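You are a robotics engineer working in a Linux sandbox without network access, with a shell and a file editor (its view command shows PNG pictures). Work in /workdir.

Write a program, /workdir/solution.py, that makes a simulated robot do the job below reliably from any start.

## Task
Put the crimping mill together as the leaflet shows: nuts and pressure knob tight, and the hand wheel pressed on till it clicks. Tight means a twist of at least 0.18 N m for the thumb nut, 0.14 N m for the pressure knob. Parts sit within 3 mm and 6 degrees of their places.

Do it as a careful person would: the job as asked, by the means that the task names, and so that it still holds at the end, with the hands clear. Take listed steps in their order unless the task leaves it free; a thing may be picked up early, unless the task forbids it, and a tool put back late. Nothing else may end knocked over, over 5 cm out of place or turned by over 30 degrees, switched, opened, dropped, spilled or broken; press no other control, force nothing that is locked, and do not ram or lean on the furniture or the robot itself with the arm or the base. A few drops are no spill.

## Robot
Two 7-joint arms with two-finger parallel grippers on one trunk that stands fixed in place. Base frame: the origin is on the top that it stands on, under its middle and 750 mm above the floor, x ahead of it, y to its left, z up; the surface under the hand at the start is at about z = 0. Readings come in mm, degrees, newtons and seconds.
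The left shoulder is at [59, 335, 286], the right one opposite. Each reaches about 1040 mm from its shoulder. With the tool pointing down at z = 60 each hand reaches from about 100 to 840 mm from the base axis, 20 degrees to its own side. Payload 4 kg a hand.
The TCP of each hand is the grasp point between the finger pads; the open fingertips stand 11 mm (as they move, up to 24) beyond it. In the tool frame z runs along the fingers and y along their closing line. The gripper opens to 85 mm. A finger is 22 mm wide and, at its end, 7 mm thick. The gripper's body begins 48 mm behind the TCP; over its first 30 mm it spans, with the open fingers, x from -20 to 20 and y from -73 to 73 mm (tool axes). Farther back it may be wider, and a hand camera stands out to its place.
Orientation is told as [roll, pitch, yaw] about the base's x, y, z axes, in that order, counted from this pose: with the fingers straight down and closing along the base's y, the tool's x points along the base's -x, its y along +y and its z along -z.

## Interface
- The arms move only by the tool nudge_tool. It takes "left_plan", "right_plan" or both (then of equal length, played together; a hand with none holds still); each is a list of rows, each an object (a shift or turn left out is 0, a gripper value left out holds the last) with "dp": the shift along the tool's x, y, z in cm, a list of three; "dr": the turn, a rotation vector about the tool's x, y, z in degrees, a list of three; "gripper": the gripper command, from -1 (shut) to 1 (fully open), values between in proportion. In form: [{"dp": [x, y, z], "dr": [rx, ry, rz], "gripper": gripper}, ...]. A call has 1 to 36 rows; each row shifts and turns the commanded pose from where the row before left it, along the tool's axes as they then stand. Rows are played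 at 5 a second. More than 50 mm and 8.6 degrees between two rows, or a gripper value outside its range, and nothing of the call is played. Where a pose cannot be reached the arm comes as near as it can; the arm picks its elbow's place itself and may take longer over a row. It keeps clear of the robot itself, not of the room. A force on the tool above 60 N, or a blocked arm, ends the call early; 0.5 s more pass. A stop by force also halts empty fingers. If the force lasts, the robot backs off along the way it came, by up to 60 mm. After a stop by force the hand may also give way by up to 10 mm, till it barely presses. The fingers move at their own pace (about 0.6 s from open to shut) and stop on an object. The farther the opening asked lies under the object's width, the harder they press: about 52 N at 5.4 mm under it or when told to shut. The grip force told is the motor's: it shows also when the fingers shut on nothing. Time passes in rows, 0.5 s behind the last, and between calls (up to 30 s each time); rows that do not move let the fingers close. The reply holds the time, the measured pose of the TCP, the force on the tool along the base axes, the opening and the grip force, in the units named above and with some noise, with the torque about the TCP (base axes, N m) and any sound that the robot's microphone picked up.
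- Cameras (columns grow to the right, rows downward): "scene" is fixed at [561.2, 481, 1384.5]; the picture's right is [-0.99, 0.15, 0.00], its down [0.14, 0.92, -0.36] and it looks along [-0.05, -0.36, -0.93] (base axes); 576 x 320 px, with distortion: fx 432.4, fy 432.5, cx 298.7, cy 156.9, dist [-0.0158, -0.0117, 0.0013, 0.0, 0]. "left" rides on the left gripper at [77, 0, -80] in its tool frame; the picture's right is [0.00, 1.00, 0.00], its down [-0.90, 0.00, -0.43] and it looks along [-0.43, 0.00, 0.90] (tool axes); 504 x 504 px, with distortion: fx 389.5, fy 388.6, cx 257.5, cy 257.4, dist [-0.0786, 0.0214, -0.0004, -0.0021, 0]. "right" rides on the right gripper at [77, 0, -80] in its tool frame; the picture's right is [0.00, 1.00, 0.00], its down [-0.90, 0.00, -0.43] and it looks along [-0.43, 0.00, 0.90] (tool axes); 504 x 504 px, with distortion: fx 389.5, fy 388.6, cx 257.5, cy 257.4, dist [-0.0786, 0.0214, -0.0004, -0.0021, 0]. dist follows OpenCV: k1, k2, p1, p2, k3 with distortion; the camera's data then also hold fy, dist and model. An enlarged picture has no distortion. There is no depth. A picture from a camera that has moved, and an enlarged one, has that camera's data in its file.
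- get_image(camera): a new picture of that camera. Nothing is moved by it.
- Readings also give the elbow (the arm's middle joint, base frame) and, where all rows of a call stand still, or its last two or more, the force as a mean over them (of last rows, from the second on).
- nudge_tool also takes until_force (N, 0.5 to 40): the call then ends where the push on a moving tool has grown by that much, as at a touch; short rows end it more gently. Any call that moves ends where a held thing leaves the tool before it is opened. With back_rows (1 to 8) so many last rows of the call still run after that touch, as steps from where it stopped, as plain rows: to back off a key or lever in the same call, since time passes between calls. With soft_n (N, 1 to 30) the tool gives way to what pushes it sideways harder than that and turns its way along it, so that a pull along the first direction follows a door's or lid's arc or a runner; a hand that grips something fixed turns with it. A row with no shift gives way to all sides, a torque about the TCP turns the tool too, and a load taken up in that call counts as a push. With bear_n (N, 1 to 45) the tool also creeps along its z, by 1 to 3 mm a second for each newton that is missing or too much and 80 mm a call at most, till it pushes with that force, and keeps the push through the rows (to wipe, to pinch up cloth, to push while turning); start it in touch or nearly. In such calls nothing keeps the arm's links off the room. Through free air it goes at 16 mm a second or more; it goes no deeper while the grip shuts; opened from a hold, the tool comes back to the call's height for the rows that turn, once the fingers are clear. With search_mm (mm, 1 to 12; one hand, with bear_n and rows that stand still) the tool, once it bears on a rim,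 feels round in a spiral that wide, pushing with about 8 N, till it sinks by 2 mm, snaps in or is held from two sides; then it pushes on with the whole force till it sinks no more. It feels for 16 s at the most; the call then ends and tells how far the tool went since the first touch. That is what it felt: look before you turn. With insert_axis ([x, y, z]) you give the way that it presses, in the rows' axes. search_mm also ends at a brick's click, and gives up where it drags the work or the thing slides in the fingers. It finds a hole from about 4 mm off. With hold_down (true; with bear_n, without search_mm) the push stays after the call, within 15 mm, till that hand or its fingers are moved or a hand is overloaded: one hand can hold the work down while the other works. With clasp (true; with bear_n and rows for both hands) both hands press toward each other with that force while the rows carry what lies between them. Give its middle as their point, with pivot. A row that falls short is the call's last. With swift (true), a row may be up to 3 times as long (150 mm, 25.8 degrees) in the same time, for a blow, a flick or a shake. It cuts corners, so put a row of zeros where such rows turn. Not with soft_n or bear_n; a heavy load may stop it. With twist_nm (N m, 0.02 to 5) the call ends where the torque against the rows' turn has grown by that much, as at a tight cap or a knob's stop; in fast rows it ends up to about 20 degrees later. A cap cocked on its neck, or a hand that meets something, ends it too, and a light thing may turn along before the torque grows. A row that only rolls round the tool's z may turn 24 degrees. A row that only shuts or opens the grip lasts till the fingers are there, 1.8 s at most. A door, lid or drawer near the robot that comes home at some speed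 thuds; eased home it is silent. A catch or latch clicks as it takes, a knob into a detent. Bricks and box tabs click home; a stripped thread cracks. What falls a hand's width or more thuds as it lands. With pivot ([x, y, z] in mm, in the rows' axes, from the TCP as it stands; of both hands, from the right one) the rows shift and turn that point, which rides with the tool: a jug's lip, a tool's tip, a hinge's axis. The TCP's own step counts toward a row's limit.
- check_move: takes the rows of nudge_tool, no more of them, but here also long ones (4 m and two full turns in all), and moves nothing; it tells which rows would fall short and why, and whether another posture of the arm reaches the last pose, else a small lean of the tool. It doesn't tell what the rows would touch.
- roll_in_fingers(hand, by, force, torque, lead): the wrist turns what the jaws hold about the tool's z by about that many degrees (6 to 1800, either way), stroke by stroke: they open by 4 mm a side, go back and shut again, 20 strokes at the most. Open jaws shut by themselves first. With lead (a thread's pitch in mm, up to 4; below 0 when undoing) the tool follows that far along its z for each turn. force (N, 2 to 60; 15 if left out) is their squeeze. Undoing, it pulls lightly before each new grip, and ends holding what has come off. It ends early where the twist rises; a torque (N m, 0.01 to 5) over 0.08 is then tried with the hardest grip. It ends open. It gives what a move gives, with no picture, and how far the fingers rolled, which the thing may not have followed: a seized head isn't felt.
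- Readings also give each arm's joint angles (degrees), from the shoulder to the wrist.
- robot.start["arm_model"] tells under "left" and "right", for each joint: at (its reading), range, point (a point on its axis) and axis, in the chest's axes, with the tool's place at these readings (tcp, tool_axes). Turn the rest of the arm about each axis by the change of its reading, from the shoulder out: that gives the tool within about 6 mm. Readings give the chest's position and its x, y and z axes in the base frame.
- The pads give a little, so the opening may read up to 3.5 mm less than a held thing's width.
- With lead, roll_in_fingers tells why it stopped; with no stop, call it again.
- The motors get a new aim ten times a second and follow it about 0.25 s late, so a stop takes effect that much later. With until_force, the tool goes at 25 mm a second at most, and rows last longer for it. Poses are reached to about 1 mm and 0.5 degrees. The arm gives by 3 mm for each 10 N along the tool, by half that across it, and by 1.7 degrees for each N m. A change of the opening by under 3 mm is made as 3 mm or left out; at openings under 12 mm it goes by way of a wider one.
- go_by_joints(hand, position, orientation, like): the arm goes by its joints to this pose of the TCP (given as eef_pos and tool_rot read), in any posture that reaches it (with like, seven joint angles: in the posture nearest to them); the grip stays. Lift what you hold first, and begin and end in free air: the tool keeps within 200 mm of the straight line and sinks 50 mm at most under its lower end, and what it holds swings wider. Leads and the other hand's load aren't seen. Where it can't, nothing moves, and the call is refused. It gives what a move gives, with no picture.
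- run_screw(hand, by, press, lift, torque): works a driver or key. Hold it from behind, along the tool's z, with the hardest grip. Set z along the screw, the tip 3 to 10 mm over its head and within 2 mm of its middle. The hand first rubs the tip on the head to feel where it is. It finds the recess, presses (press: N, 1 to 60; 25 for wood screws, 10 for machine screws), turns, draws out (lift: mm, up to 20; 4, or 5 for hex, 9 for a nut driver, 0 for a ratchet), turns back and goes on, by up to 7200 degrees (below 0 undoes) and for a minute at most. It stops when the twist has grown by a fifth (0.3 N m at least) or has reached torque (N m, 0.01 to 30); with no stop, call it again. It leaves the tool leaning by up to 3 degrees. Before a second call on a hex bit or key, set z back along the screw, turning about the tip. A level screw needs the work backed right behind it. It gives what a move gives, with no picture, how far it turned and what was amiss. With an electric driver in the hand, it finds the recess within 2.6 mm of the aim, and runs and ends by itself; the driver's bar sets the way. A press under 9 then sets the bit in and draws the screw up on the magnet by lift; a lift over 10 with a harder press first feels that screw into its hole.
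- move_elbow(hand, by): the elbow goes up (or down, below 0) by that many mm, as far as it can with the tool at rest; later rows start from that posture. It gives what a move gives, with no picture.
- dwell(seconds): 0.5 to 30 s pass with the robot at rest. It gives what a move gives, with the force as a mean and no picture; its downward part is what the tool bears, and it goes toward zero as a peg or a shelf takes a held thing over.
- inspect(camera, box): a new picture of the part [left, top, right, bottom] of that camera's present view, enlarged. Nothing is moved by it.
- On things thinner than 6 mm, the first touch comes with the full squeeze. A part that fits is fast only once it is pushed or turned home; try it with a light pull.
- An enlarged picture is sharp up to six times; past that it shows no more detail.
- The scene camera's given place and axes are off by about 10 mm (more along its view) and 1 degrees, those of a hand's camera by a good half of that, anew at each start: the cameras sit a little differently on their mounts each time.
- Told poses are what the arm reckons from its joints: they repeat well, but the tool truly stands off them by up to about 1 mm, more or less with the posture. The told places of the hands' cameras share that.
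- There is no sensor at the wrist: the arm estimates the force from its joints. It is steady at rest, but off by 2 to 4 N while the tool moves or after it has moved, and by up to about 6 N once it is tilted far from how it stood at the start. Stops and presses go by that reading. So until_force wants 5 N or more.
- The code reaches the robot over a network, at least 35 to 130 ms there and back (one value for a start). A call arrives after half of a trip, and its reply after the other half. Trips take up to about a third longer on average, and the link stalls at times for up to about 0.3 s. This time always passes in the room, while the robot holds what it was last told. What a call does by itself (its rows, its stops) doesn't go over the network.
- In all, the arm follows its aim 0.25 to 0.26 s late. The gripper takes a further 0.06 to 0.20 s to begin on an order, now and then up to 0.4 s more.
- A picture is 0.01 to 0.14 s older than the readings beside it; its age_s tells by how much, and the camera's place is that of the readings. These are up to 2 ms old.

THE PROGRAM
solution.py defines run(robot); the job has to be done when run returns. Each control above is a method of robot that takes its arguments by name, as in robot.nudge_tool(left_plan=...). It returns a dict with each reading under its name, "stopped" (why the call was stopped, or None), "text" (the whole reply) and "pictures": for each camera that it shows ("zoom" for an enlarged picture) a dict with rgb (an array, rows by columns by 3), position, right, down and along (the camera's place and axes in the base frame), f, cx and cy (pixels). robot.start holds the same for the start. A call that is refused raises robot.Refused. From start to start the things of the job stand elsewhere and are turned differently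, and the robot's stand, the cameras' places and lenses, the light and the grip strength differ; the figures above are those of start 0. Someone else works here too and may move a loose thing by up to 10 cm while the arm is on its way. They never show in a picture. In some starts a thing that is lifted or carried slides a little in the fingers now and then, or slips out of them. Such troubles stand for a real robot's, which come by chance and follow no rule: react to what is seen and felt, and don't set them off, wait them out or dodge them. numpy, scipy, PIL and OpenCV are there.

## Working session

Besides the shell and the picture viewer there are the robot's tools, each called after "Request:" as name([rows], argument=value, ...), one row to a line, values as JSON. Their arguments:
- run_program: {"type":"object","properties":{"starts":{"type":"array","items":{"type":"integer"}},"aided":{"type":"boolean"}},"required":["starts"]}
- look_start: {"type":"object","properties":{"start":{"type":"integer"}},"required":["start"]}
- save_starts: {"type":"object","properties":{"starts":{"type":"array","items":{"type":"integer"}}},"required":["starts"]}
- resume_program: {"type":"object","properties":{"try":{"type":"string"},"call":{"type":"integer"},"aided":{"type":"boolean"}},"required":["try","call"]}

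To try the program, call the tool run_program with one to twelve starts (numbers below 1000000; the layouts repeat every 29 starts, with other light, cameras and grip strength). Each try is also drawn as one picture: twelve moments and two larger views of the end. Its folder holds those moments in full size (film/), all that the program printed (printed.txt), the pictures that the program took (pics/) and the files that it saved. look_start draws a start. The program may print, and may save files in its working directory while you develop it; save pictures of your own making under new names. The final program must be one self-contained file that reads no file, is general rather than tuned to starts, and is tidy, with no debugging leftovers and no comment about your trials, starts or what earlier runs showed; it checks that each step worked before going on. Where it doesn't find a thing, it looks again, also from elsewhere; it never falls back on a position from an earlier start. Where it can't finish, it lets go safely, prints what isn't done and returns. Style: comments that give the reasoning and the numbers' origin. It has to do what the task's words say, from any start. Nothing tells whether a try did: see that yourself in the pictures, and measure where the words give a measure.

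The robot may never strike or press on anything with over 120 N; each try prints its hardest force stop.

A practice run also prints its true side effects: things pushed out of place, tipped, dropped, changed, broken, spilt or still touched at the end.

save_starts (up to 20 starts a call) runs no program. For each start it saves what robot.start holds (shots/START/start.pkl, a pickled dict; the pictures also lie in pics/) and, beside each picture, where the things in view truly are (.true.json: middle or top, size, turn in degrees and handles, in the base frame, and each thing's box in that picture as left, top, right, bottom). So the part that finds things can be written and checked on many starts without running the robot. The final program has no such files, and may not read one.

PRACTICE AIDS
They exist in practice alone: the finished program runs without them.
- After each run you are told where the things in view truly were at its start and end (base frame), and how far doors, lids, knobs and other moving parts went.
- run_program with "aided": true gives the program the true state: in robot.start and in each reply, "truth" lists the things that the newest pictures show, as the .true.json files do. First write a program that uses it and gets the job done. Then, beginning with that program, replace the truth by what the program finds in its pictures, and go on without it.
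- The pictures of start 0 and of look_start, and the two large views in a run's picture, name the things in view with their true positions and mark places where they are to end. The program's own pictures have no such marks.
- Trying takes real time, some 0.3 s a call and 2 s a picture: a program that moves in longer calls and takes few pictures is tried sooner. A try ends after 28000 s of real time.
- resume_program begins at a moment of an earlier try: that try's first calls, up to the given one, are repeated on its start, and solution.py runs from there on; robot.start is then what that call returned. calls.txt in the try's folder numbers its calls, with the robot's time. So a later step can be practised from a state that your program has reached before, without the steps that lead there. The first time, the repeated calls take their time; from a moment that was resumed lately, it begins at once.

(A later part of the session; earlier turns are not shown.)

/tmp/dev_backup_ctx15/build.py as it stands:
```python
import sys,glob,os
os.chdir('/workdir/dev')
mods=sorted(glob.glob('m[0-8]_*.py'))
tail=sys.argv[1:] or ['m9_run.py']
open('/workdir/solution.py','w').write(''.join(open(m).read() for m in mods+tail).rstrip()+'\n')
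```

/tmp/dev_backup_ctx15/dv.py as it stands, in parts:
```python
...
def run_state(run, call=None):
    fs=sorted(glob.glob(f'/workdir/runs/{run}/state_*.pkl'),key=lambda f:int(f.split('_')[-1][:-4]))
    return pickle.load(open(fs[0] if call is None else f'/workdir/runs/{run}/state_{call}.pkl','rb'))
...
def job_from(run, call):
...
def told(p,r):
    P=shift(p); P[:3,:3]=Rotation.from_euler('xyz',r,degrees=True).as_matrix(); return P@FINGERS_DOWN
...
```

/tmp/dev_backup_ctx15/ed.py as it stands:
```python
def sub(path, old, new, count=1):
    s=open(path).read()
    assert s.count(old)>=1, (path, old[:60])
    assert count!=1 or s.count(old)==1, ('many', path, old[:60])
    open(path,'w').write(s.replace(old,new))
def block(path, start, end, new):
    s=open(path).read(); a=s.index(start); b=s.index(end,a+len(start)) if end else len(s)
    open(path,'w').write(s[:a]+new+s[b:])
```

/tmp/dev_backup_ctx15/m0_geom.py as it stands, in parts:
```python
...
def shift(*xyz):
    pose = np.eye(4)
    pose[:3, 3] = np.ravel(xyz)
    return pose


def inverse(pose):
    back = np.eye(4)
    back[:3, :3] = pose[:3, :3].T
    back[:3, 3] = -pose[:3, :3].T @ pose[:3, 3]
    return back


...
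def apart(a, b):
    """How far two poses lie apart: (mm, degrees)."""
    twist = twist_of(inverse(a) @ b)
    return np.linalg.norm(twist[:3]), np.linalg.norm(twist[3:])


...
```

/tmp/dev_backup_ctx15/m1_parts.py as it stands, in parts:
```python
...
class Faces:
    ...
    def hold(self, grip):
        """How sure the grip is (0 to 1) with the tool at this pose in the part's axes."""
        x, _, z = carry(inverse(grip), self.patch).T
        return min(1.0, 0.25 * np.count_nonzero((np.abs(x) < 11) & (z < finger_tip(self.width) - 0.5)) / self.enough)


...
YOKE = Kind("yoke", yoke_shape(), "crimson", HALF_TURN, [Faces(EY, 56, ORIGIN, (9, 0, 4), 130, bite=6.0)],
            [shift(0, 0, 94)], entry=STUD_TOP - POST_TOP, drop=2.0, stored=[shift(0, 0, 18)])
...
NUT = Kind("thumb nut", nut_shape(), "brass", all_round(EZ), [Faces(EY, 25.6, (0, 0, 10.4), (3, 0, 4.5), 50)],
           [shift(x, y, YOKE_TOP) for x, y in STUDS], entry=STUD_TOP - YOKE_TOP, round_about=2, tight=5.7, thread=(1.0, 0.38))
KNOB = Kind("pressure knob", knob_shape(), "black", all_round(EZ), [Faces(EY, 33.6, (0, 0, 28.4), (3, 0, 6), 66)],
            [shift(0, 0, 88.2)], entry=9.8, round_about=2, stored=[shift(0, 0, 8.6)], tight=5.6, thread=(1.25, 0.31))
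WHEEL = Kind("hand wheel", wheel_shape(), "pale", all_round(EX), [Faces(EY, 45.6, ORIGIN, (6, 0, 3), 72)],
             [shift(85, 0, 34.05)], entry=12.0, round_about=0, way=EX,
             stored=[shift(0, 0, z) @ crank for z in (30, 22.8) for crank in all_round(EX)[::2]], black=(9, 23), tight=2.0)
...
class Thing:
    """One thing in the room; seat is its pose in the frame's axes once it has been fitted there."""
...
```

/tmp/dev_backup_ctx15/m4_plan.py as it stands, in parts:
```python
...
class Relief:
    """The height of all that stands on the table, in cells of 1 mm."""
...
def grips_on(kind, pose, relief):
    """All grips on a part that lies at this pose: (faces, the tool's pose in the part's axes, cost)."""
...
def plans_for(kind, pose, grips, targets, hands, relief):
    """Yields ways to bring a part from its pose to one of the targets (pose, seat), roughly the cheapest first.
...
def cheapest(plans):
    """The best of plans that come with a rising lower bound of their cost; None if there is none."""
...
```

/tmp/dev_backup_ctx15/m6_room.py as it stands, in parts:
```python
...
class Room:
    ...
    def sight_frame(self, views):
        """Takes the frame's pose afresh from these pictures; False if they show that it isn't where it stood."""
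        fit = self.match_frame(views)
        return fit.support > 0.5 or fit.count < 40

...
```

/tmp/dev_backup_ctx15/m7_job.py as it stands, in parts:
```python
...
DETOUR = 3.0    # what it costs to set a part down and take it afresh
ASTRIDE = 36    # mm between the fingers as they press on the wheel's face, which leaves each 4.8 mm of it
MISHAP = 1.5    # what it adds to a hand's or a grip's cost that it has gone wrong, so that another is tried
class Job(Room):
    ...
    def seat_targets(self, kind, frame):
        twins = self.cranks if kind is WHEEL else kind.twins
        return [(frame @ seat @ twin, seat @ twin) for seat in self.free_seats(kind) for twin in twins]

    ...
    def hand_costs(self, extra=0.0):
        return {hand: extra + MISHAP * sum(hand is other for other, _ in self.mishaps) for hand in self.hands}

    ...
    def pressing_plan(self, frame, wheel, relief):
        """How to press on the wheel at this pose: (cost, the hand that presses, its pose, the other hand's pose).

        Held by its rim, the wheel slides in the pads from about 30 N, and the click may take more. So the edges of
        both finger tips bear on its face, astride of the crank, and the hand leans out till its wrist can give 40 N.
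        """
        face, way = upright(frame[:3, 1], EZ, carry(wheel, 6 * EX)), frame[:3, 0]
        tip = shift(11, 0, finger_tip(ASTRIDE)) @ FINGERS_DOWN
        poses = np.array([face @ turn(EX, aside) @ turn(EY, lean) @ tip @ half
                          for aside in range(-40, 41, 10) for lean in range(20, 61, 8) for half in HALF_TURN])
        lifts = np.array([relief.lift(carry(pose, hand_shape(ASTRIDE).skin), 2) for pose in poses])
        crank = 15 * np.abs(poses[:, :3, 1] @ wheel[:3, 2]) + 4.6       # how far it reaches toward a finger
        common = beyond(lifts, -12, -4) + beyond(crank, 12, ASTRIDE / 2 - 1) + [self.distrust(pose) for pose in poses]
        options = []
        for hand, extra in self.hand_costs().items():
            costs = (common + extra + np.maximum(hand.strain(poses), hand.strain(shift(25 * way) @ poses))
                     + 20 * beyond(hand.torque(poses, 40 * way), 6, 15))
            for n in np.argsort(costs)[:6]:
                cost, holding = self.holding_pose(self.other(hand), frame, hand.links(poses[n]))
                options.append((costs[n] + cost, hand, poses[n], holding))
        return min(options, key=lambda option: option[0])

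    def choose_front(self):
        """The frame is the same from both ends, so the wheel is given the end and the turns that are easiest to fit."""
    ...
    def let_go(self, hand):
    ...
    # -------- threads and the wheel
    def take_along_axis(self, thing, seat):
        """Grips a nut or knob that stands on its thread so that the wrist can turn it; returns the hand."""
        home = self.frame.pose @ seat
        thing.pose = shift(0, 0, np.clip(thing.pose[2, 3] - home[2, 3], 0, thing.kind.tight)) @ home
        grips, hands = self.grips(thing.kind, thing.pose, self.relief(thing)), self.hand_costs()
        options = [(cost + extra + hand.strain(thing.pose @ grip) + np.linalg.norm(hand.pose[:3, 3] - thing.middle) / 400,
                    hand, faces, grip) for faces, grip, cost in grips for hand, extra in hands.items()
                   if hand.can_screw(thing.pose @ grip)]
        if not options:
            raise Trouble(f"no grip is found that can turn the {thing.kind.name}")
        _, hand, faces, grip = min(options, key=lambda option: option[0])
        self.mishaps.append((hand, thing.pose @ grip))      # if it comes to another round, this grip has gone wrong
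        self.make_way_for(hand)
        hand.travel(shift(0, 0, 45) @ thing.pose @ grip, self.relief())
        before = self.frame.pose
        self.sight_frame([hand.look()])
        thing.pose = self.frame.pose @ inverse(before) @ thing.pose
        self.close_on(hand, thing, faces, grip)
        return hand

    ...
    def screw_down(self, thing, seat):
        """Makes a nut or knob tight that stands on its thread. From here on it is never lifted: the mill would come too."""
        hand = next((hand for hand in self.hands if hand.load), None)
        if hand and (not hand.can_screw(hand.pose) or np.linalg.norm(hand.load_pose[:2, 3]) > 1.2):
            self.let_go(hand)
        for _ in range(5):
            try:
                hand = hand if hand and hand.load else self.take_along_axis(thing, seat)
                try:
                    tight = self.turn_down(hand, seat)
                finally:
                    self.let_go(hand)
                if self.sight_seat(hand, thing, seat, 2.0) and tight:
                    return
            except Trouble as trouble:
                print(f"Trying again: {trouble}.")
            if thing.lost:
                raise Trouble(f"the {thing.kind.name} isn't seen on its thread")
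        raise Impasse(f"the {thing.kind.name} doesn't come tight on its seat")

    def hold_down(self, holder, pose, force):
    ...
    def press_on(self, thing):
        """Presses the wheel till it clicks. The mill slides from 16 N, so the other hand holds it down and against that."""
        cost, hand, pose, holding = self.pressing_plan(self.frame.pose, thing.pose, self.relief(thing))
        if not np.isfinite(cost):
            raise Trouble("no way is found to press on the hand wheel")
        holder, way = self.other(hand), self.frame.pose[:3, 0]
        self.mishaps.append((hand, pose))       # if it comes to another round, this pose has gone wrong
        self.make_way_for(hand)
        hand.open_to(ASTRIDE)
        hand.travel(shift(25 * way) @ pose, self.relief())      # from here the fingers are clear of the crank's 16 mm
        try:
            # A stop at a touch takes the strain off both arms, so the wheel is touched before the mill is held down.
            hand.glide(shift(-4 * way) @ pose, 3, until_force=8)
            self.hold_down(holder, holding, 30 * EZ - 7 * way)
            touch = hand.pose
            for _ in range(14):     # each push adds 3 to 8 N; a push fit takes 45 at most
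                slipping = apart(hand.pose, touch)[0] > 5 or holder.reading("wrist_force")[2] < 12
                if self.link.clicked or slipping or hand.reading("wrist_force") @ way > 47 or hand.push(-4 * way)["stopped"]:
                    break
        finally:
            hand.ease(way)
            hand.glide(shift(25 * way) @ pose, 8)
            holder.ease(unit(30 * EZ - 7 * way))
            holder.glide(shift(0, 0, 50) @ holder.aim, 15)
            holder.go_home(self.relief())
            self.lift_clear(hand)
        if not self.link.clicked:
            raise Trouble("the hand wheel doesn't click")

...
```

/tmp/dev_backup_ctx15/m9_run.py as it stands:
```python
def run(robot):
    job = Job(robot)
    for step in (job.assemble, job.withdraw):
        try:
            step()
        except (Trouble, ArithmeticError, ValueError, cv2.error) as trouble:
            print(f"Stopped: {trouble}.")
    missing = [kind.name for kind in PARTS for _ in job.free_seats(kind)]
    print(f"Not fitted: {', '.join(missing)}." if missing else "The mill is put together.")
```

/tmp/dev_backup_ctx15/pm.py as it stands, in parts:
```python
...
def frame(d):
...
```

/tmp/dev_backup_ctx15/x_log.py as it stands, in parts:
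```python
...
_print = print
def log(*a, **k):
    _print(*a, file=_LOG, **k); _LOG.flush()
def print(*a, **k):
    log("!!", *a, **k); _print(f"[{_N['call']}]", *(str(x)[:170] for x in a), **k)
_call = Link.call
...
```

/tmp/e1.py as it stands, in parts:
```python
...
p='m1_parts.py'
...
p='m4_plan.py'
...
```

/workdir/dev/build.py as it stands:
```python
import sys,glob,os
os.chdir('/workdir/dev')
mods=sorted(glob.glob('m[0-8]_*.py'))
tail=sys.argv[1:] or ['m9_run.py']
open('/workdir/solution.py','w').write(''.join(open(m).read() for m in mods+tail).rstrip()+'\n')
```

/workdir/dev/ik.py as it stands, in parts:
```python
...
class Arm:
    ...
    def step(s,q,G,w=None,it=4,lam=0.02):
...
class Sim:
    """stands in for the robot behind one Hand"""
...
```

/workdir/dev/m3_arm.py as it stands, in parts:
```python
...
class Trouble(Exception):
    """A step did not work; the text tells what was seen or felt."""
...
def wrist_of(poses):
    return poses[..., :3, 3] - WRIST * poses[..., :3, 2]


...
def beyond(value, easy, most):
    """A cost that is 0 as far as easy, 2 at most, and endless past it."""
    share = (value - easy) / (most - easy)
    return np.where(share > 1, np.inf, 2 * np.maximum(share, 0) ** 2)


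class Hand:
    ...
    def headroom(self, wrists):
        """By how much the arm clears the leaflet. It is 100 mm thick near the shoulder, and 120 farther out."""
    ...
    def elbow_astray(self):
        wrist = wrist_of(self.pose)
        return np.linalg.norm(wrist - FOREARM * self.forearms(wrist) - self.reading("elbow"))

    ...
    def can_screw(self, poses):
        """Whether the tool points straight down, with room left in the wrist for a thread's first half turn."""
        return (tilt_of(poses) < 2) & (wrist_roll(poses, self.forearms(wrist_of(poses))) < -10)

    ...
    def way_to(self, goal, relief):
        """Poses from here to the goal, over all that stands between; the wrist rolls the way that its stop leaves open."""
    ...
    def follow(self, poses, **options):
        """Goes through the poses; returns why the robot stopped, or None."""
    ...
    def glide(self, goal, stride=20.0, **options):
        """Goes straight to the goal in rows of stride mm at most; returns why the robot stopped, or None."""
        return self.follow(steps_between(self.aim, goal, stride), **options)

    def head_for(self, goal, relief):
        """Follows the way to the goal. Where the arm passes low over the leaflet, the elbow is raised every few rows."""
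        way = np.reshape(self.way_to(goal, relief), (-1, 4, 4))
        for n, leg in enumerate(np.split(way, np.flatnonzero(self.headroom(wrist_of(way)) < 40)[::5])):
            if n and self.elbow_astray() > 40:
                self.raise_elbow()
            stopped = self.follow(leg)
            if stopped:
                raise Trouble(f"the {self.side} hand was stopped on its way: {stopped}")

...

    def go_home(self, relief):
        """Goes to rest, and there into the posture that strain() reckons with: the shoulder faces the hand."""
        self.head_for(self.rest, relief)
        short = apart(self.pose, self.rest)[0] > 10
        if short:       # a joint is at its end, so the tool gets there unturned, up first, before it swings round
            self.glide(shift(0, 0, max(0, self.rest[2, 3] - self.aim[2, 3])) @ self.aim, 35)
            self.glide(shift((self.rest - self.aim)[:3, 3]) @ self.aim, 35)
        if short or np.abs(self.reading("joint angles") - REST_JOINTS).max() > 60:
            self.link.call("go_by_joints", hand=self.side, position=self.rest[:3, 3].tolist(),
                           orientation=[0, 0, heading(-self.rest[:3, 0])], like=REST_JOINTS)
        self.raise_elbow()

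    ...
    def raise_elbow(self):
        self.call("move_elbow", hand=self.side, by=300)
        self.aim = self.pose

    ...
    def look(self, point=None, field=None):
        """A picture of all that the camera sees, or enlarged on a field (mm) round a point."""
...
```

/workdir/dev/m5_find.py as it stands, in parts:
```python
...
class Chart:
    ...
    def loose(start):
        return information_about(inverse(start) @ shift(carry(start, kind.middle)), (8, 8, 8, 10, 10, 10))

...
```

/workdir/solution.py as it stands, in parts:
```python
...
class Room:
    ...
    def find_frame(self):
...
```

```bash
cd /workdir/dev; export OMP_NUM_THREADS=1; cat > _e.py <<'EOF'
from ed import *
s=open('m3_arm.py').read()
a=s.index('    def head_for(self'); b=s.index('    def go_home(self')
new='''    def keep_elbow_up(self, poses):
        """Raises an elbow that has sunk to the side, since the poses were planned with it on top."""
        if self.elbow_astray() > (40 if self.headroom(wrist_of(np.array(poses))).min() < 60 else 100):
            self.raise_elbow()

    def head_for(self, goal, relief):
        """Follows the way to the goal, nine rows at a time: the arm lets its elbow drift as it goes."""
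        way = self.way_to(goal, relief)
        for leg in (way[first:first + 9] for first in range(0, len(way), 9)):
            self.keep_elbow_up(leg)
            stopped = self.follow(leg)
            if stopped:
                raise Trouble(f"the {self.side} hand was stopped on its way: {stopped}")

    def travel(self, goal, relief):
        """Goes to the goal through free air."""
        for _ in range(3):
            self.head_for(goal, relief)
            distance, angle = apart(self.pose, goal)
            if distance < 3 and angle < 1.5:
                self.keep_elbow_up([goal])
                return
            self.raise_elbow()
        raise Trouble(f"the {self.side} hand stays {distance:.0f} mm and {angle:.0f} degrees short of its goal")

'''
open('m3_arm.py','w').write(s[:a]+new+s[b:])
EOF
python3 _e.py; python3 t15.py hard; python3 t15.py log
cat > t16.py <<'EOF'
from ik import *
for run,call,side,q,P,G in [('037_start193',665,1,[97,47,-11,93,42,67,2],told([107.2,125.3,92.1],[21.0,-27.8,-51.7]),told([440,-170,190],[-24,-23,108])),
    ('037_start188',None,1,[27,51,13,116,86,34,-159],told([555.1,-393.6,70.9],[.6,45.4,122.5]),told([615.6,-319.5,49.8],[0,-45,60]))]:
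    call=call or min(int(f.split('_')[-1][:-4]) for f in glob.glob(f'/workdir/runs/{run}/state_*.pkl'))
    job=job_from(run,call); h=job.hands[side]; arm=Arm(run_state(run),h.side); h.link.readings['right_width']=40
    s=Sim(job,h,arm,arm.step(np.array(q,float),P,it=8))
    h.travel(G,Relief([job.stand,job.leaflet,job.frame]))
    print(run,'short',s.short,'clear',round(s.clear),'minj6',round(s.minj6),'calls',s.calls,'rows',s.rows,'raises',s.raises,'astray',round(s.maxastray),s.q.round())
EOF
python3 t16.py
```

```text
n 2082 failed 0 short 1 clear<0 0 <-10 0 <5 1 j6<8 8 elbow<300 0 calls 2.83 rows 19.7 raises 0.46 astray>200 12
('034_start165', 'right', (285, 400), 1, 0, 4, 42, 30, 388, 2, 7, 1, 70, 13)
('036_start174', 'right', (618, 192), 1, 0, 7, 78, 43, 388, 3, 29, 0, 40, 7)
('036_start174', 'right', (191, 192), 1, 0, 8, 58, 51, 390, 3, 23, 0, 29, 7)
('036_start174', 'right', (615, 192), 1, 0, 8, 56, 45, 390, 8, 76, 0, 47, 7)
short ('035_start162', 'left', (640, 600), 1, 2, 362, 362, 61, 587, 8, 35, 4, 239, 361)
n 2065 failed 1 short 1 clear<0 0 <-10 0 <5 0 j6<8 1 elbow<300 0 calls 2.48 rows 18.0 raises 0.28 astray>200 13
('036_start174', 'right', 192, 1, 0, 8, 41, 52, 390, 1, 6, 0, 29, 7)
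('036_start181', 'right', 297, 1, 0, 13, 40, 70, 403, 1, 5, 0, 18, 14)
('037_start195', 'right', 339, 1, 0, 13, 13, 40, 420, 3, 23, 0, 42, 72)
('034_start165', 'right', 409, 1, 0, 14, 14, 61, 408, 4, 24, 1, 50, 53)
short ('035_start162', 'left', 640, 0, 1, 346, 362, 88, 361, 16, 45, 9, 574, 353)
037_start193 short 0 clear 59 minj6 33 calls 6 rows 56 raises 0 astray 43 [ 25.  14.  27. 129. -63.  39. -26.]
037_start188 short 0 clear 51 minj6 25 calls 5 rows 29 raises 2 astray 164 [-23.  52.  -2. 100. -69.  47. -40.]
```

```bash
cd /workdir/runs; grep -hE "plan (thumb nut|pressure knob)" 03[2-7]_start*/log.txt | grep -v PARK | sed -E 's/.*plan (\w+ \w+).*tilt ([0-9]+) lean ([0-9]+) hold ([0-9.]+).*/\1 lean \3 hold \4/' | sort | uniq -c | sort -k3,3 -k7,7n | awk '{printf "%s; ", $0}' | tr -s ' '; echo; echo; grep -hE "^!! Trying" 03[4-7]_start*/log.txt | sed -E 's/[0-9.]+/N/g' | cut -c1-110 | sort | uniq -c | sort -rn; cat /workdir/dev/x_run.py /workdir/dev/x_drop.py
```

```text
 1 pressure knob lean 20 hold 1.00; 1 pressure knob lean 25 hold 1.00; 1 pressure knob lean 30 hold 1.00; 2 pressure knob lean 5 hold 1.00; 2 pressure knob lean 55 hold 1.00; 4 pressure knob lean 15 hold 1.00; 6 pressure knob lean 40 hold 1.00; 21 pressure knob lean 0 hold 1.00; 1 thumb nut lean 0 hold 0.42; 1 thumb nut lean 55 hold 0.81; 1 thumb nut lean 15 hold 0.95; 1 thumb nut lean 20 hold 0.96; 1 thumb nut lean 25 hold 1.00; 1 thumb nut lean 30 hold 1.00; 1 thumb nut lean 35 hold 1.00; 1 thumb nut lean 40 hold 1.00; 2 thumb nut lean 5 hold 1.00; 3 thumb nut lean 10 hold 1.00; 5 thumb nut lean 15 hold 1.00; 7 thumb nut lean 20 hold 1.00; 52 thumb nut lean 0 hold 1.00; 

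      8 !! Trying again: the left camera shows the frame in only N picturesN
      6 !! Trying again: the hand wheel doesn't clickN
      5 !! Trying again: the paper guide has left the fingersN
      4 !! Trying again: the delivery table isn't seen where it layN
      3 !! Trying again: the yoke has left the fingersN
      3 !! Trying again: the top bearing isn't seen where it layN
      3 !! Trying again: the fingers met something on their way down to the paper guideN
      3 !! Trying again: the feed table has left the fingersN
      2 !! Trying again: the top bearing has left the fingersN
      2 !! Trying again: the thumb nut isn't seen where it layN
      2 !! Trying again: the thumb nut has left the fingersN
      2 !! Trying again: the paper guide isn't seen where it layN
      2 !! Trying again: the paper guide doesn't come to lie so that it can be fittedN
      2 !! Trying again: the middle bearing isn't seen where it layN
      1 !! Trying again: the right hand was stopped on its way: stopped in row N (right hand): the arm was blocked (up
      1 !! Trying again: the right hand stays N mm and N degrees short of its goalN
      1 !! Trying again: the pressure knob isn't seen where it layN
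      1 !! Trying again: the pressure bar has left the fingersN
      1 !! Trying again: the paper guide isn't seen in the fingers as it was takenN
      1 !! Trying again: the lower roller has left the fingersN
      1 !! Trying again: the lower roller can be neither gripped nor dragged freeN
      1 !! Trying again: the low bearing isn't seen where it layN
      1 !! Trying again: the low bearing has left the fingersN
      1 !! Trying again: the left hand stays N mm and N degrees short of its goalN
      1 !! Trying again: the hand wheel isn't seen where it layN
      1 !! Trying again: the hand wheel isn't seen in its seatN
      1 !! Trying again: the fingers shut to N mm on the top bearing, which is N mm wideN
      1 !! Trying again: the fingers shut to N mm on the paper guide, which is N mm wideN
      1 !! Trying again: the fingers shut to N mm on the middle bearing, which is N mm wideN
      1 !! Trying again: the fingers shut to N mm on the low bearing, which is N mm wideN
      1 !! Trying again: the fingers met something on their way down to the pressure knobN
      1 !! Trying again: the feed table isn't seen where it layN
      1 !! Trying again: the delivery table has left the fingersN
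      1 !! Trying again: go_by_joints was refused: it found no way there; nothing movedN
def run(robot):
    job = Job(robot)
    guarded(job, (job.assemble, job.withdraw))
# ---- development only: lets some parts fall on their way, to try the recovery
_DROPS = {}
_head = Hand.head_for
def head_for(self, goal, relief):
    if not _DROPS:
        _DROPS["rng"] = rng = np.random.default_rng(int(abs(self.link.robot.start["left_eef_pos"][0] * 10 + 7 * self.link.robot.start["pictures"]["scene"]["position"][0] * 10)))
        _DROPS["kinds"] = [(FEED, DELIVERY)[rng.integers(2)], (GUIDE, LOW, MIDDLE, TOP)[rng.integers(4)], (LOWER, UPPER, BAR, NUT, KNOB, WHEEL)[rng.integers(6)]]
        log("   will drop", [k.name for k in _DROPS["kinds"]])
    if self.load and self.load.kind in _DROPS["kinds"]:
        _DROPS["kinds"].remove(self.load.kind)
        way = self.way_to(goal, relief)
        self.follow(way[:int(len(way) * _DROPS["rng"].uniform(0.1, 1.1)) + 1])
        print("TEST DROP", self.load.kind.name, (self.pose @ self.load_pose)[:3, 3].round())
        self.link.call("nudge_tool", **{f"{self.side}_plan": [{"gripper": min(1, (self.opening + 6) / 42.5 - 1)}, {}, {}]})
        self.open_to(0)
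    return _head(self, goal, relief)
Hand.head_for = head_for
```

```bash
cd /workdir/runs; grep -c "frame True" 03[4-7]_start*/log.txt | awk -F: '{s+=$2} END {print s" sightings ok"}'; grep -A3 "frame False" 03[4-7]_start*/log.txt | grep -v '#' | cut -c1-140 | head -40; for d in 03[4-7]_start*; do grep -A1 "press plan" $d/log.txt | head -1 | cut -c1-75; done | awk '{print $3,$5,$7,$9,$11}' | tr '\n' ';'
```

```text
2217 sightings ok
034_start157/log.txt:   frame False sup 0.45 n 117 moved [ 1.04 -0.32 -0.09 -0.03 -0.01 -0.22]
034_start157/log.txt-   recognise mill 0.83 [500.61 -43.35  -0.12]
034_start157/log.txt-   frame True sup 0.98 n 130 moved [-0.26  0.06  0.42  0.01  0.    0.02]
034_start157/log.txt-== hand wheel at call 681 t 1612.6 real 3347 cpu 344
--
035_start152/log.txt:   frame False sup 0.40 n 755 moved [ 0.03  0.15 -0.01  0.01 -0.01 -0.01]
035_start152/log.txt:   frame False sup 0.41 n 967 moved [-0.8   0.72 -0.57  1.73 -0.55  0.23]
035_start152/log.txt-   recognise frame 0.43 [222.07 141.22  -1.8 ]
035_start152/log.txt:   frame False sup 0.42 n 969 moved [ 0.34  0.05 -0.16 -0.    0.01 -0.  ]
035_start152/log.txt-   frame True sup 0.00 n 0 moved [0. 0. 0. 0. 0. 0.]
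--
035_start152/log.txt:   frame False sup 0.36 n 721 moved [ 4.59 -0.23  0.81  1.79 -0.57  0.4 ]
035_start152/log.txt-   recognise frame 0.39 [204.21 136.26 -14.85]
--
035_start152/log.txt:   frame False sup 0.33 n 855 moved [ 5.26  0.01  0.5   1.8  -0.52 -0.01]
035_start152/log.txt-   recognise frame 0.37 [217.53 145.96   3.24]
035_start152/log.txt:   frame False sup 0.37 n 753 moved [-0.05 -0.08  0.09  1.78 -0.56  0.42]
035_start152/log.txt-   recognise frame 0.40 [218.06 146.34   6.51]
035_start152/log.txt:   frame False sup 0.36 n 997 moved [-2.32 -0.35 -0.32  1.77 -0.57  0.21]
035_start152/log.txt-   recognise frame 0.27 [193.37 115.86   6.66]
035_start152/log.txt-   frame True sup 0.00 n 0 moved [0. 0. 0. 0. 0. 0.]
--
035_start152/log.txt:   frame False sup 0.41 n 716 moved [ 4.71 -0.16  0.45  1.81 -0.56 -0.24]
035_start152/log.txt-   recognise frame 0.36 [204.27 136.4  -14.09]
--
035_start152/log.txt:   frame False sup 0.31 n 850 moved [ 4.26  0.34  0.52  1.78 -0.56  0.07]
035_start152/log.txt-   recognise frame 0.35 [217.51 145.36   1.23]
035_start152/log.txt:   frame False sup 0.38 n 754 moved [ 0.24  0.26  0.33  1.8  -0.55 -0.25]
035_start152/log.txt-   recognise frame 0.37 [217.42 146.11   3.91]
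035_start152/log.txt:   frame False sup 0.42 n 967 moved [-0.69  0.66 -0.21  1.76 -0.54 -0.06]
035_start152/log.txt-   recognise frame 0.41 [221.33 141.52   0.77]
035_start152/log.txt:   frame False sup 0.41 n 967 moved [ 0.24  0.42 -0.42 -0.03  0.01  0.13]
035_start152/log.txt-   frame True sup 0.00 n 0 moved [0. 0. 0. 0. 0. 0.]
--
035_start152/log.txt:   frame False sup 0.34 n 709 moved [ 0.74 -2.7   0.5   1.82 -0.57 -0.24]
035_start152/log.txt-   recognise frame 0.43 [217.24 140.1    8.1 ]
035_start152/log.txt:   frame False sup 0.40 n 686 moved [-6.12  0.08 -0.34 -0.01 -0.02  0.07]
--
035_start152/log.txt:   frame False sup 0.26 n 864 moved [ 2.9   1.18  0.71  1.79 -0.58 -0.01]
035_start152/log.txt-   recognise frame 0.35 [186.38 121.47  -2.96]
left 0.4 28 -0 6.9;left 0.9 20 -20 5.3;right -0.0 28 10 6.3;left 5.0 20 -30 8.6;left 0.2 20 -20 6.3;left 0.7 36 -20 7.2;left 1.0 36 20 6.2;left 1.8 44 -30 7.3;left 4.3 20 -20 8.4;left 2.2 20 30 7.3;left 0.6 20 20 5.3;right 0.4 20 -20 5.9;left 2.1 52 -0 7.5;right 1.6 20 10 5.9;left 0.1 20 -20 6.3;left 0.0 28 -10 5.8;right 2.6 52 -20 7.0;right 4.1 36 40 8.3;left -0.1 20 -20 6.1;right 1.2 20 30 7.2;right 2.0 28 -10 7.0;right 0.9 20 -10 4.6;right 0.3 20 20 6.0;left -0.0 36 10 6.1;left 0.6 20 30 6.0;right 1.0 20 -30 7.2;left 0.1 28 -10 6.4;right 3.0 52 -20 7.2;left 0.7 36 -20 7.2;right 1.8 28 -20 6.7;
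```

```bash
cd /workdir/dev; export OMP_NUM_THREADS=1; cat > _e.py <<'EOF'
from ed import *
sub('m7_job.py', '''        if hand and (not hand.can_screw(hand.pose) or np.linalg.norm(hand.load_pose[:2, 3]) > 1.2):
            self.let_go(hand)
''', '''        # The grip that brought it is kept only if it is on the axis, and so deep that the pads won't ride off.
        if hand and not (hand.can_screw(hand.pose) and np.linalg.norm(hand.load_pose[:2, 3]) < 1.2
                         and hand.faces.hold(inverse(hand.load_pose)) > 0.75):
            self.let_go(hand)
''')
sub('m7_job.py', '''                finally:
                    self.let_go(hand)
''', '''                finally:
                    if hand.load:
                        self.let_go(hand)
''')
sub('m7_job.py', '''            except Trouble as trouble:
                print(f"Trying again: {trouble}.")
            if thing.lost:
''', '''            except Trouble as trouble:
                if thing.lost:
                    raise
                print(f"Trying again: {trouble}.")
            if thing.lost:
''')
sub('m7_job.py', "ASTRIDE = 36    # mm between the fingers as they press on the wheel's face, which leaves each 4.8 mm of it",
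 "ASTRIDE = 34    # mm between the fingers as they press on the wheel's face, which leaves each 5.8 mm of it")
sub('m7_job.py', "beyond(crank, 12, ASTRIDE / 2 - 1)", "beyond(crank, 11, ASTRIDE / 2 - 1)")
sub('m7_job.py', '''    def take_along_axis(self, thing, seat):
''', '''    def frame_shift(self, hand):
        """The move from where the frame was thought to stand to where this hand sees it; the arms differ by up to 2 mm."""
        before = self.frame.pose
        if not self.sight_frame([hand.look()]):
            raise Trouble("the mill isn't seen where it stood")
        return self.frame.pose @ inverse(before)

    def take_along_axis(self, thing, seat):
''')
sub('m7_job.py', '''        before = self.frame.pose
        self.sight_frame([hand.look()])
        thing.pose = self.frame.pose @ inverse(before) @ thing.pose
''', '''        thing.pose = self.frame_shift(hand) @ thing.pose
''')
sub('m7_job.py', '''      # from here the fingers are clear of the crank's 16 mm
        try:
            # A stop at a touch takes the strain off both arms, so the wheel is touched before the mill is held down.
''', '''      # from here the fingers are clear of the crank's 16 mm
        pose = self.frame_shift(hand) @ pose
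        hand.glide(shift(20 * way) @ pose, 5)
        try:
            # A stop at a touch takes the strain off both arms, so the wheel is touched before the mill is held down.
''')
sub('m7_job.py', '''            except Trouble as trouble:
                if isinstance(trouble, Impasse) or attempt == 8:
''', '''            except Exception as trouble:    # a fit or a plan that breaks down on odd readings gets a new try as well
                if isinstance(trouble, Impasse) or attempt == 8:
''')
sub('m9_run.py', '''        except (Trouble, ArithmeticError, ValueError, cv2.error) as trouble:
''', '''        except Exception as trouble:    # whatever it was, the hands still have to let go and get clear
''')
sub('x_log.py', '''    log("!!", *a, **k);''', '''    import sys
    if sys.exc_info()[0] and not issubclass(sys.exc_info()[0], Trouble): log("!! BUG", traceback.format_exc()); _print("BUG", traceback.format_exc()[-300:])
    log("!!", *a, **k);''')
EOF
python3 _e.py; sed -n '/def screw_down/,/def hold_down/p' m7_job.py
cat > t17.py <<'EOF'
from ik import *
import dv, multiprocessing as mp
def one(run):
    try: call=min(int(f.split('_')[-1][:-4]) for f in glob.glob(f'/workdir/runs/{run}/state_*.pkl'))
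    except ValueError: return run
    job=job_from(run,call)
    if not job.loose(WHEEL): return run
    job.choose_front(); w=job.loose(WHEEL)[0]; frame=job.frame.pose
    mill=[Thing(kind,frame@seat) for kind in (YOKE,NUT,KNOB) for seat in kind.seats]
    rel=Relief([job.stand,job.leaflet,job.frame,*job.trays,*mill])
    plan=cheapest(plans_for(WHEEL,w.pose,grips_on(WHEEL,w.pose,rel),job.seat_targets(WHEEL,frame),job.hand_costs(),rel))
    return run,len(job.cranks),plan and round(plan.cost,1),plan and round(job.pressing_plan(frame,plan.target,rel)[0],1)
with mp.Pool(2) as p:
    print(p.map(one,sorted(os.path.basename(d) for d in glob.glob('/workdir/runs/03[4-7]_start*'))))
EOF
time python3 t17.py | sed 's/np.float64//g'
```

```text
    def screw_down(self, thing, seat):
        """Makes a nut or knob tight that stands on its thread. From here on it is never lifted: the mill would come too."""
        hand = next((hand for hand in self.hands if hand.load), None)
        # The grip that brought it is kept only if it is on the axis, and so deep that the pads won't ride off.
        if hand and not (hand.can_screw(hand.pose) and np.linalg.norm(hand.load_pose[:2, 3]) < 1.2
                         and hand.faces.hold(inverse(hand.load_pose)) > 0.75):
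            self.let_go(hand)
        for _ in range(5):
            try:
                hand = hand if hand and hand.load else self.take_along_axis(thing, seat)
                try:
                    tight = self.turn_down(hand, seat)
                finally:
                    if hand.load:
                        self.let_go(hand)
                if self.sight_seat(hand, thing, seat, 2.0) and tight:
                    return
            except Trouble as trouble:
                if thing.lost:
                    raise
                print(f"Trying again: {trouble}.")
            if thing.lost:
                raise Trouble(f"the {thing.kind.name} isn't seen on its thread")
        raise Impasse(f"the {thing.kind.name} doesn't come tight on its seat")

    def hold_down(self, holder, pose, force):
[('034_start156', 18, (3.1), (1.7)), ('034_start157', 18, (4.9), (1.2)), ('034_start158', 12, (2.3), (0.4)), ('034_start163', 18, (2.2), (0.6)), ('034_start165', 16, (5.1), (-0.0)), ('034_start166', 12, (3.8), (0.2)), ('034_start168', 14, (2.2), (1.2)), ('034_start169', 18, (2.4), (2.4)), ('035_start148', 14, (3.0), (1.1)), '035_start152', ('035_start162', 10, None, None), ('035_start170', 18, (2.2), (0.9)), ('035_start171', 12, (4.3), (0.3)), ('035_start172', 14, (3.6), (2.8)), ('035_start173', 16, (2.2), (4.5)), ('035_start194', 16, (5.0), (-0.0)), ('036_start174', 14, (3.2), (0.1)), ('036_start175', 20, (1.8), (2.9)), ('036_start176', 18, (3.1), (2.4)), ('036_start178', 16, (3.4), (-0.1)), ('036_start179', 18, (1.9), (0.9)), ('036_start180', 16, (2.8), (2.5)), ('036_start181', 14, None, None), ('036_start182', 18, (1.8), (0.7)), ('037_start183', 16, (3.0), (1.2)), ('037_start184', 18, (2.3), (0.8)), ('037_start188', 16, (2.0), (-0.0)), ('037_start189', 18, (1.9), (0.7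)), ('037_start190', 16, (3.6), (0.5)), ('037_start193', 16, (4.3), (1.6)), ('037_start195', 12, (3.8), (0.2)), ('037_start196', 14, (2.9), (1.0))]
real	2m21.483s
user	4m31.217s
sys	0m0.903s
```

```bash
cd /workdir/dev; export OMP_NUM_THREADS=1; cat > _e.py <<'EOF'
from ed import *
sub('m7_job.py', '''                    return
            except Trouble as trouble:
                if thing.lost:
                    raise
                print(f"Trying again: {trouble}.")
            if thing.lost:
                raise Trouble(f"the {thing.kind.name} isn't seen on its thread")
''', '''                    return
                raise Trouble(f"the {thing.kind.name} isn't both seen on its seat and felt to be tight")
            except Trouble as trouble:
                if thing.lost:
                    raise
                print(f"Trying again: {trouble}.")
                self.find_frame()
''')
EOF
python3 _e.py; python3 build.py; awk '{ if (length($0)>130) print FILENAME": "FNR": "length($0) }' /workdir/solution.py; python3 build.py x_log.py x_run.py; cd /tmp && mkdir -p chk && cd chk && python3 -c "
import runpy; runpy.run_path('/workdir/solution.py'); print('loads')"; sed -n '/def press_on/,/def crank_in/p' /workdir/dev/m7_job.py; cat /workdir/dev/x_log.py | tail -5 | cut -c1-200
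```

```text
loads
    def press_on(self, thing):
        """Presses the wheel till it clicks. The mill slides from 16 N, so the other hand holds it down and against that."""
        cost, hand, pose, holding = self.pressing_plan(self.frame.pose, thing.pose, self.relief(thing))
        if not np.isfinite(cost):
            raise Trouble("no way is found to press on the hand wheel")
        holder, way = self.other(hand), self.frame.pose[:3, 0]
        self.mishaps.append((hand, pose))       # if it comes to another round, this pose has gone wrong
        self.make_way_for(hand)
        hand.open_to(ASTRIDE)
        hand.travel(shift(25 * way) @ pose, self.relief())      # from here the fingers are clear of the crank's 16 mm
        pose = self.frame_shift(hand) @ pose
        hand.glide(shift(20 * way) @ pose, 5)
        try:
            # A stop at a touch takes the strain off both arms, so the wheel is touched before the mill is held down.
            hand.glide(shift(-4 * way) @ pose, 3, until_force=8)
            self.hold_down(holder, holding, 30 * EZ - 7 * way)
            touch = hand.pose
            for _ in range(14):     # each push adds 3 to 8 N; a push fit takes 45 at most
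                slipping = apart(hand.pose, touch)[0] > 5 or holder.reading("wrist_force")[2] < 12
                if self.link.clicked or slipping or hand.reading("wrist_force") @ way > 47 or hand.push(-4 * way)["stopped"]:
                    break
        finally:
            hand.ease(way)
            hand.glide(shift(25 * way) @ pose, 8)
            holder.ease(unit(30 * EZ - 7 * way))
            holder.glide(shift(0, 0, 50) @ holder.aim, 15)
            holder.go_home(self.relief())
            self.lift_clear(hand)
        if not self.link.clicked:
            raise Trouble("the hand wheel doesn't click")

    def crank_in_the_way(self, thing):
spy(Job, "press_on", lambda r, m, job, t: log("   pressed"))
def _pp(r, m, job, frame, wheel, relief):
    loc = inverse(frame) @ r[2]
    if job.cranks: log(f"   press plan {r[1].side} cost {r[0]:.1f} lean {np.degrees(np.arcsin(-loc[0,2])):.0f} aside {np.degrees(np.arctan2(loc[1,2],-loc[2,2])):.0f} tq {r[1].torque(r[2], 40 * frame[:
spy(Job, "pressing_plan", _pp)
```

```bash
cd /workdir; ls -la solution.py; ls runs | tail -5; tail -5 solution.py; wc -l solution.py
```

```text
-rw-r--r-- 1 agent agent 151397 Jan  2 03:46 solution.py
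037_start189
037_start190
037_start193
037_start195
037_start196
    if job.cranks: log(f"   press plan {r[1].side} cost {r[0]:.1f} lean {np.degrees(np.arcsin(-loc[0,2])):.0f} aside {np.degrees(np.arctan2(loc[1,2],-loc[2,2])):.0f} tq {r[1].torque(r[2], 40 * frame[:3, 0]):.1f} crank {(inverse(frame) @ wheel)[:3, 2]} way {frame[:3, 0]} tcp {r[2][:3, 3]}")
spy(Job, "pressing_plan", _pp)
def run(robot):
    job = Job(robot)
    guarded(job, (job.assemble, job.withdraw))
2722 solution.py
```

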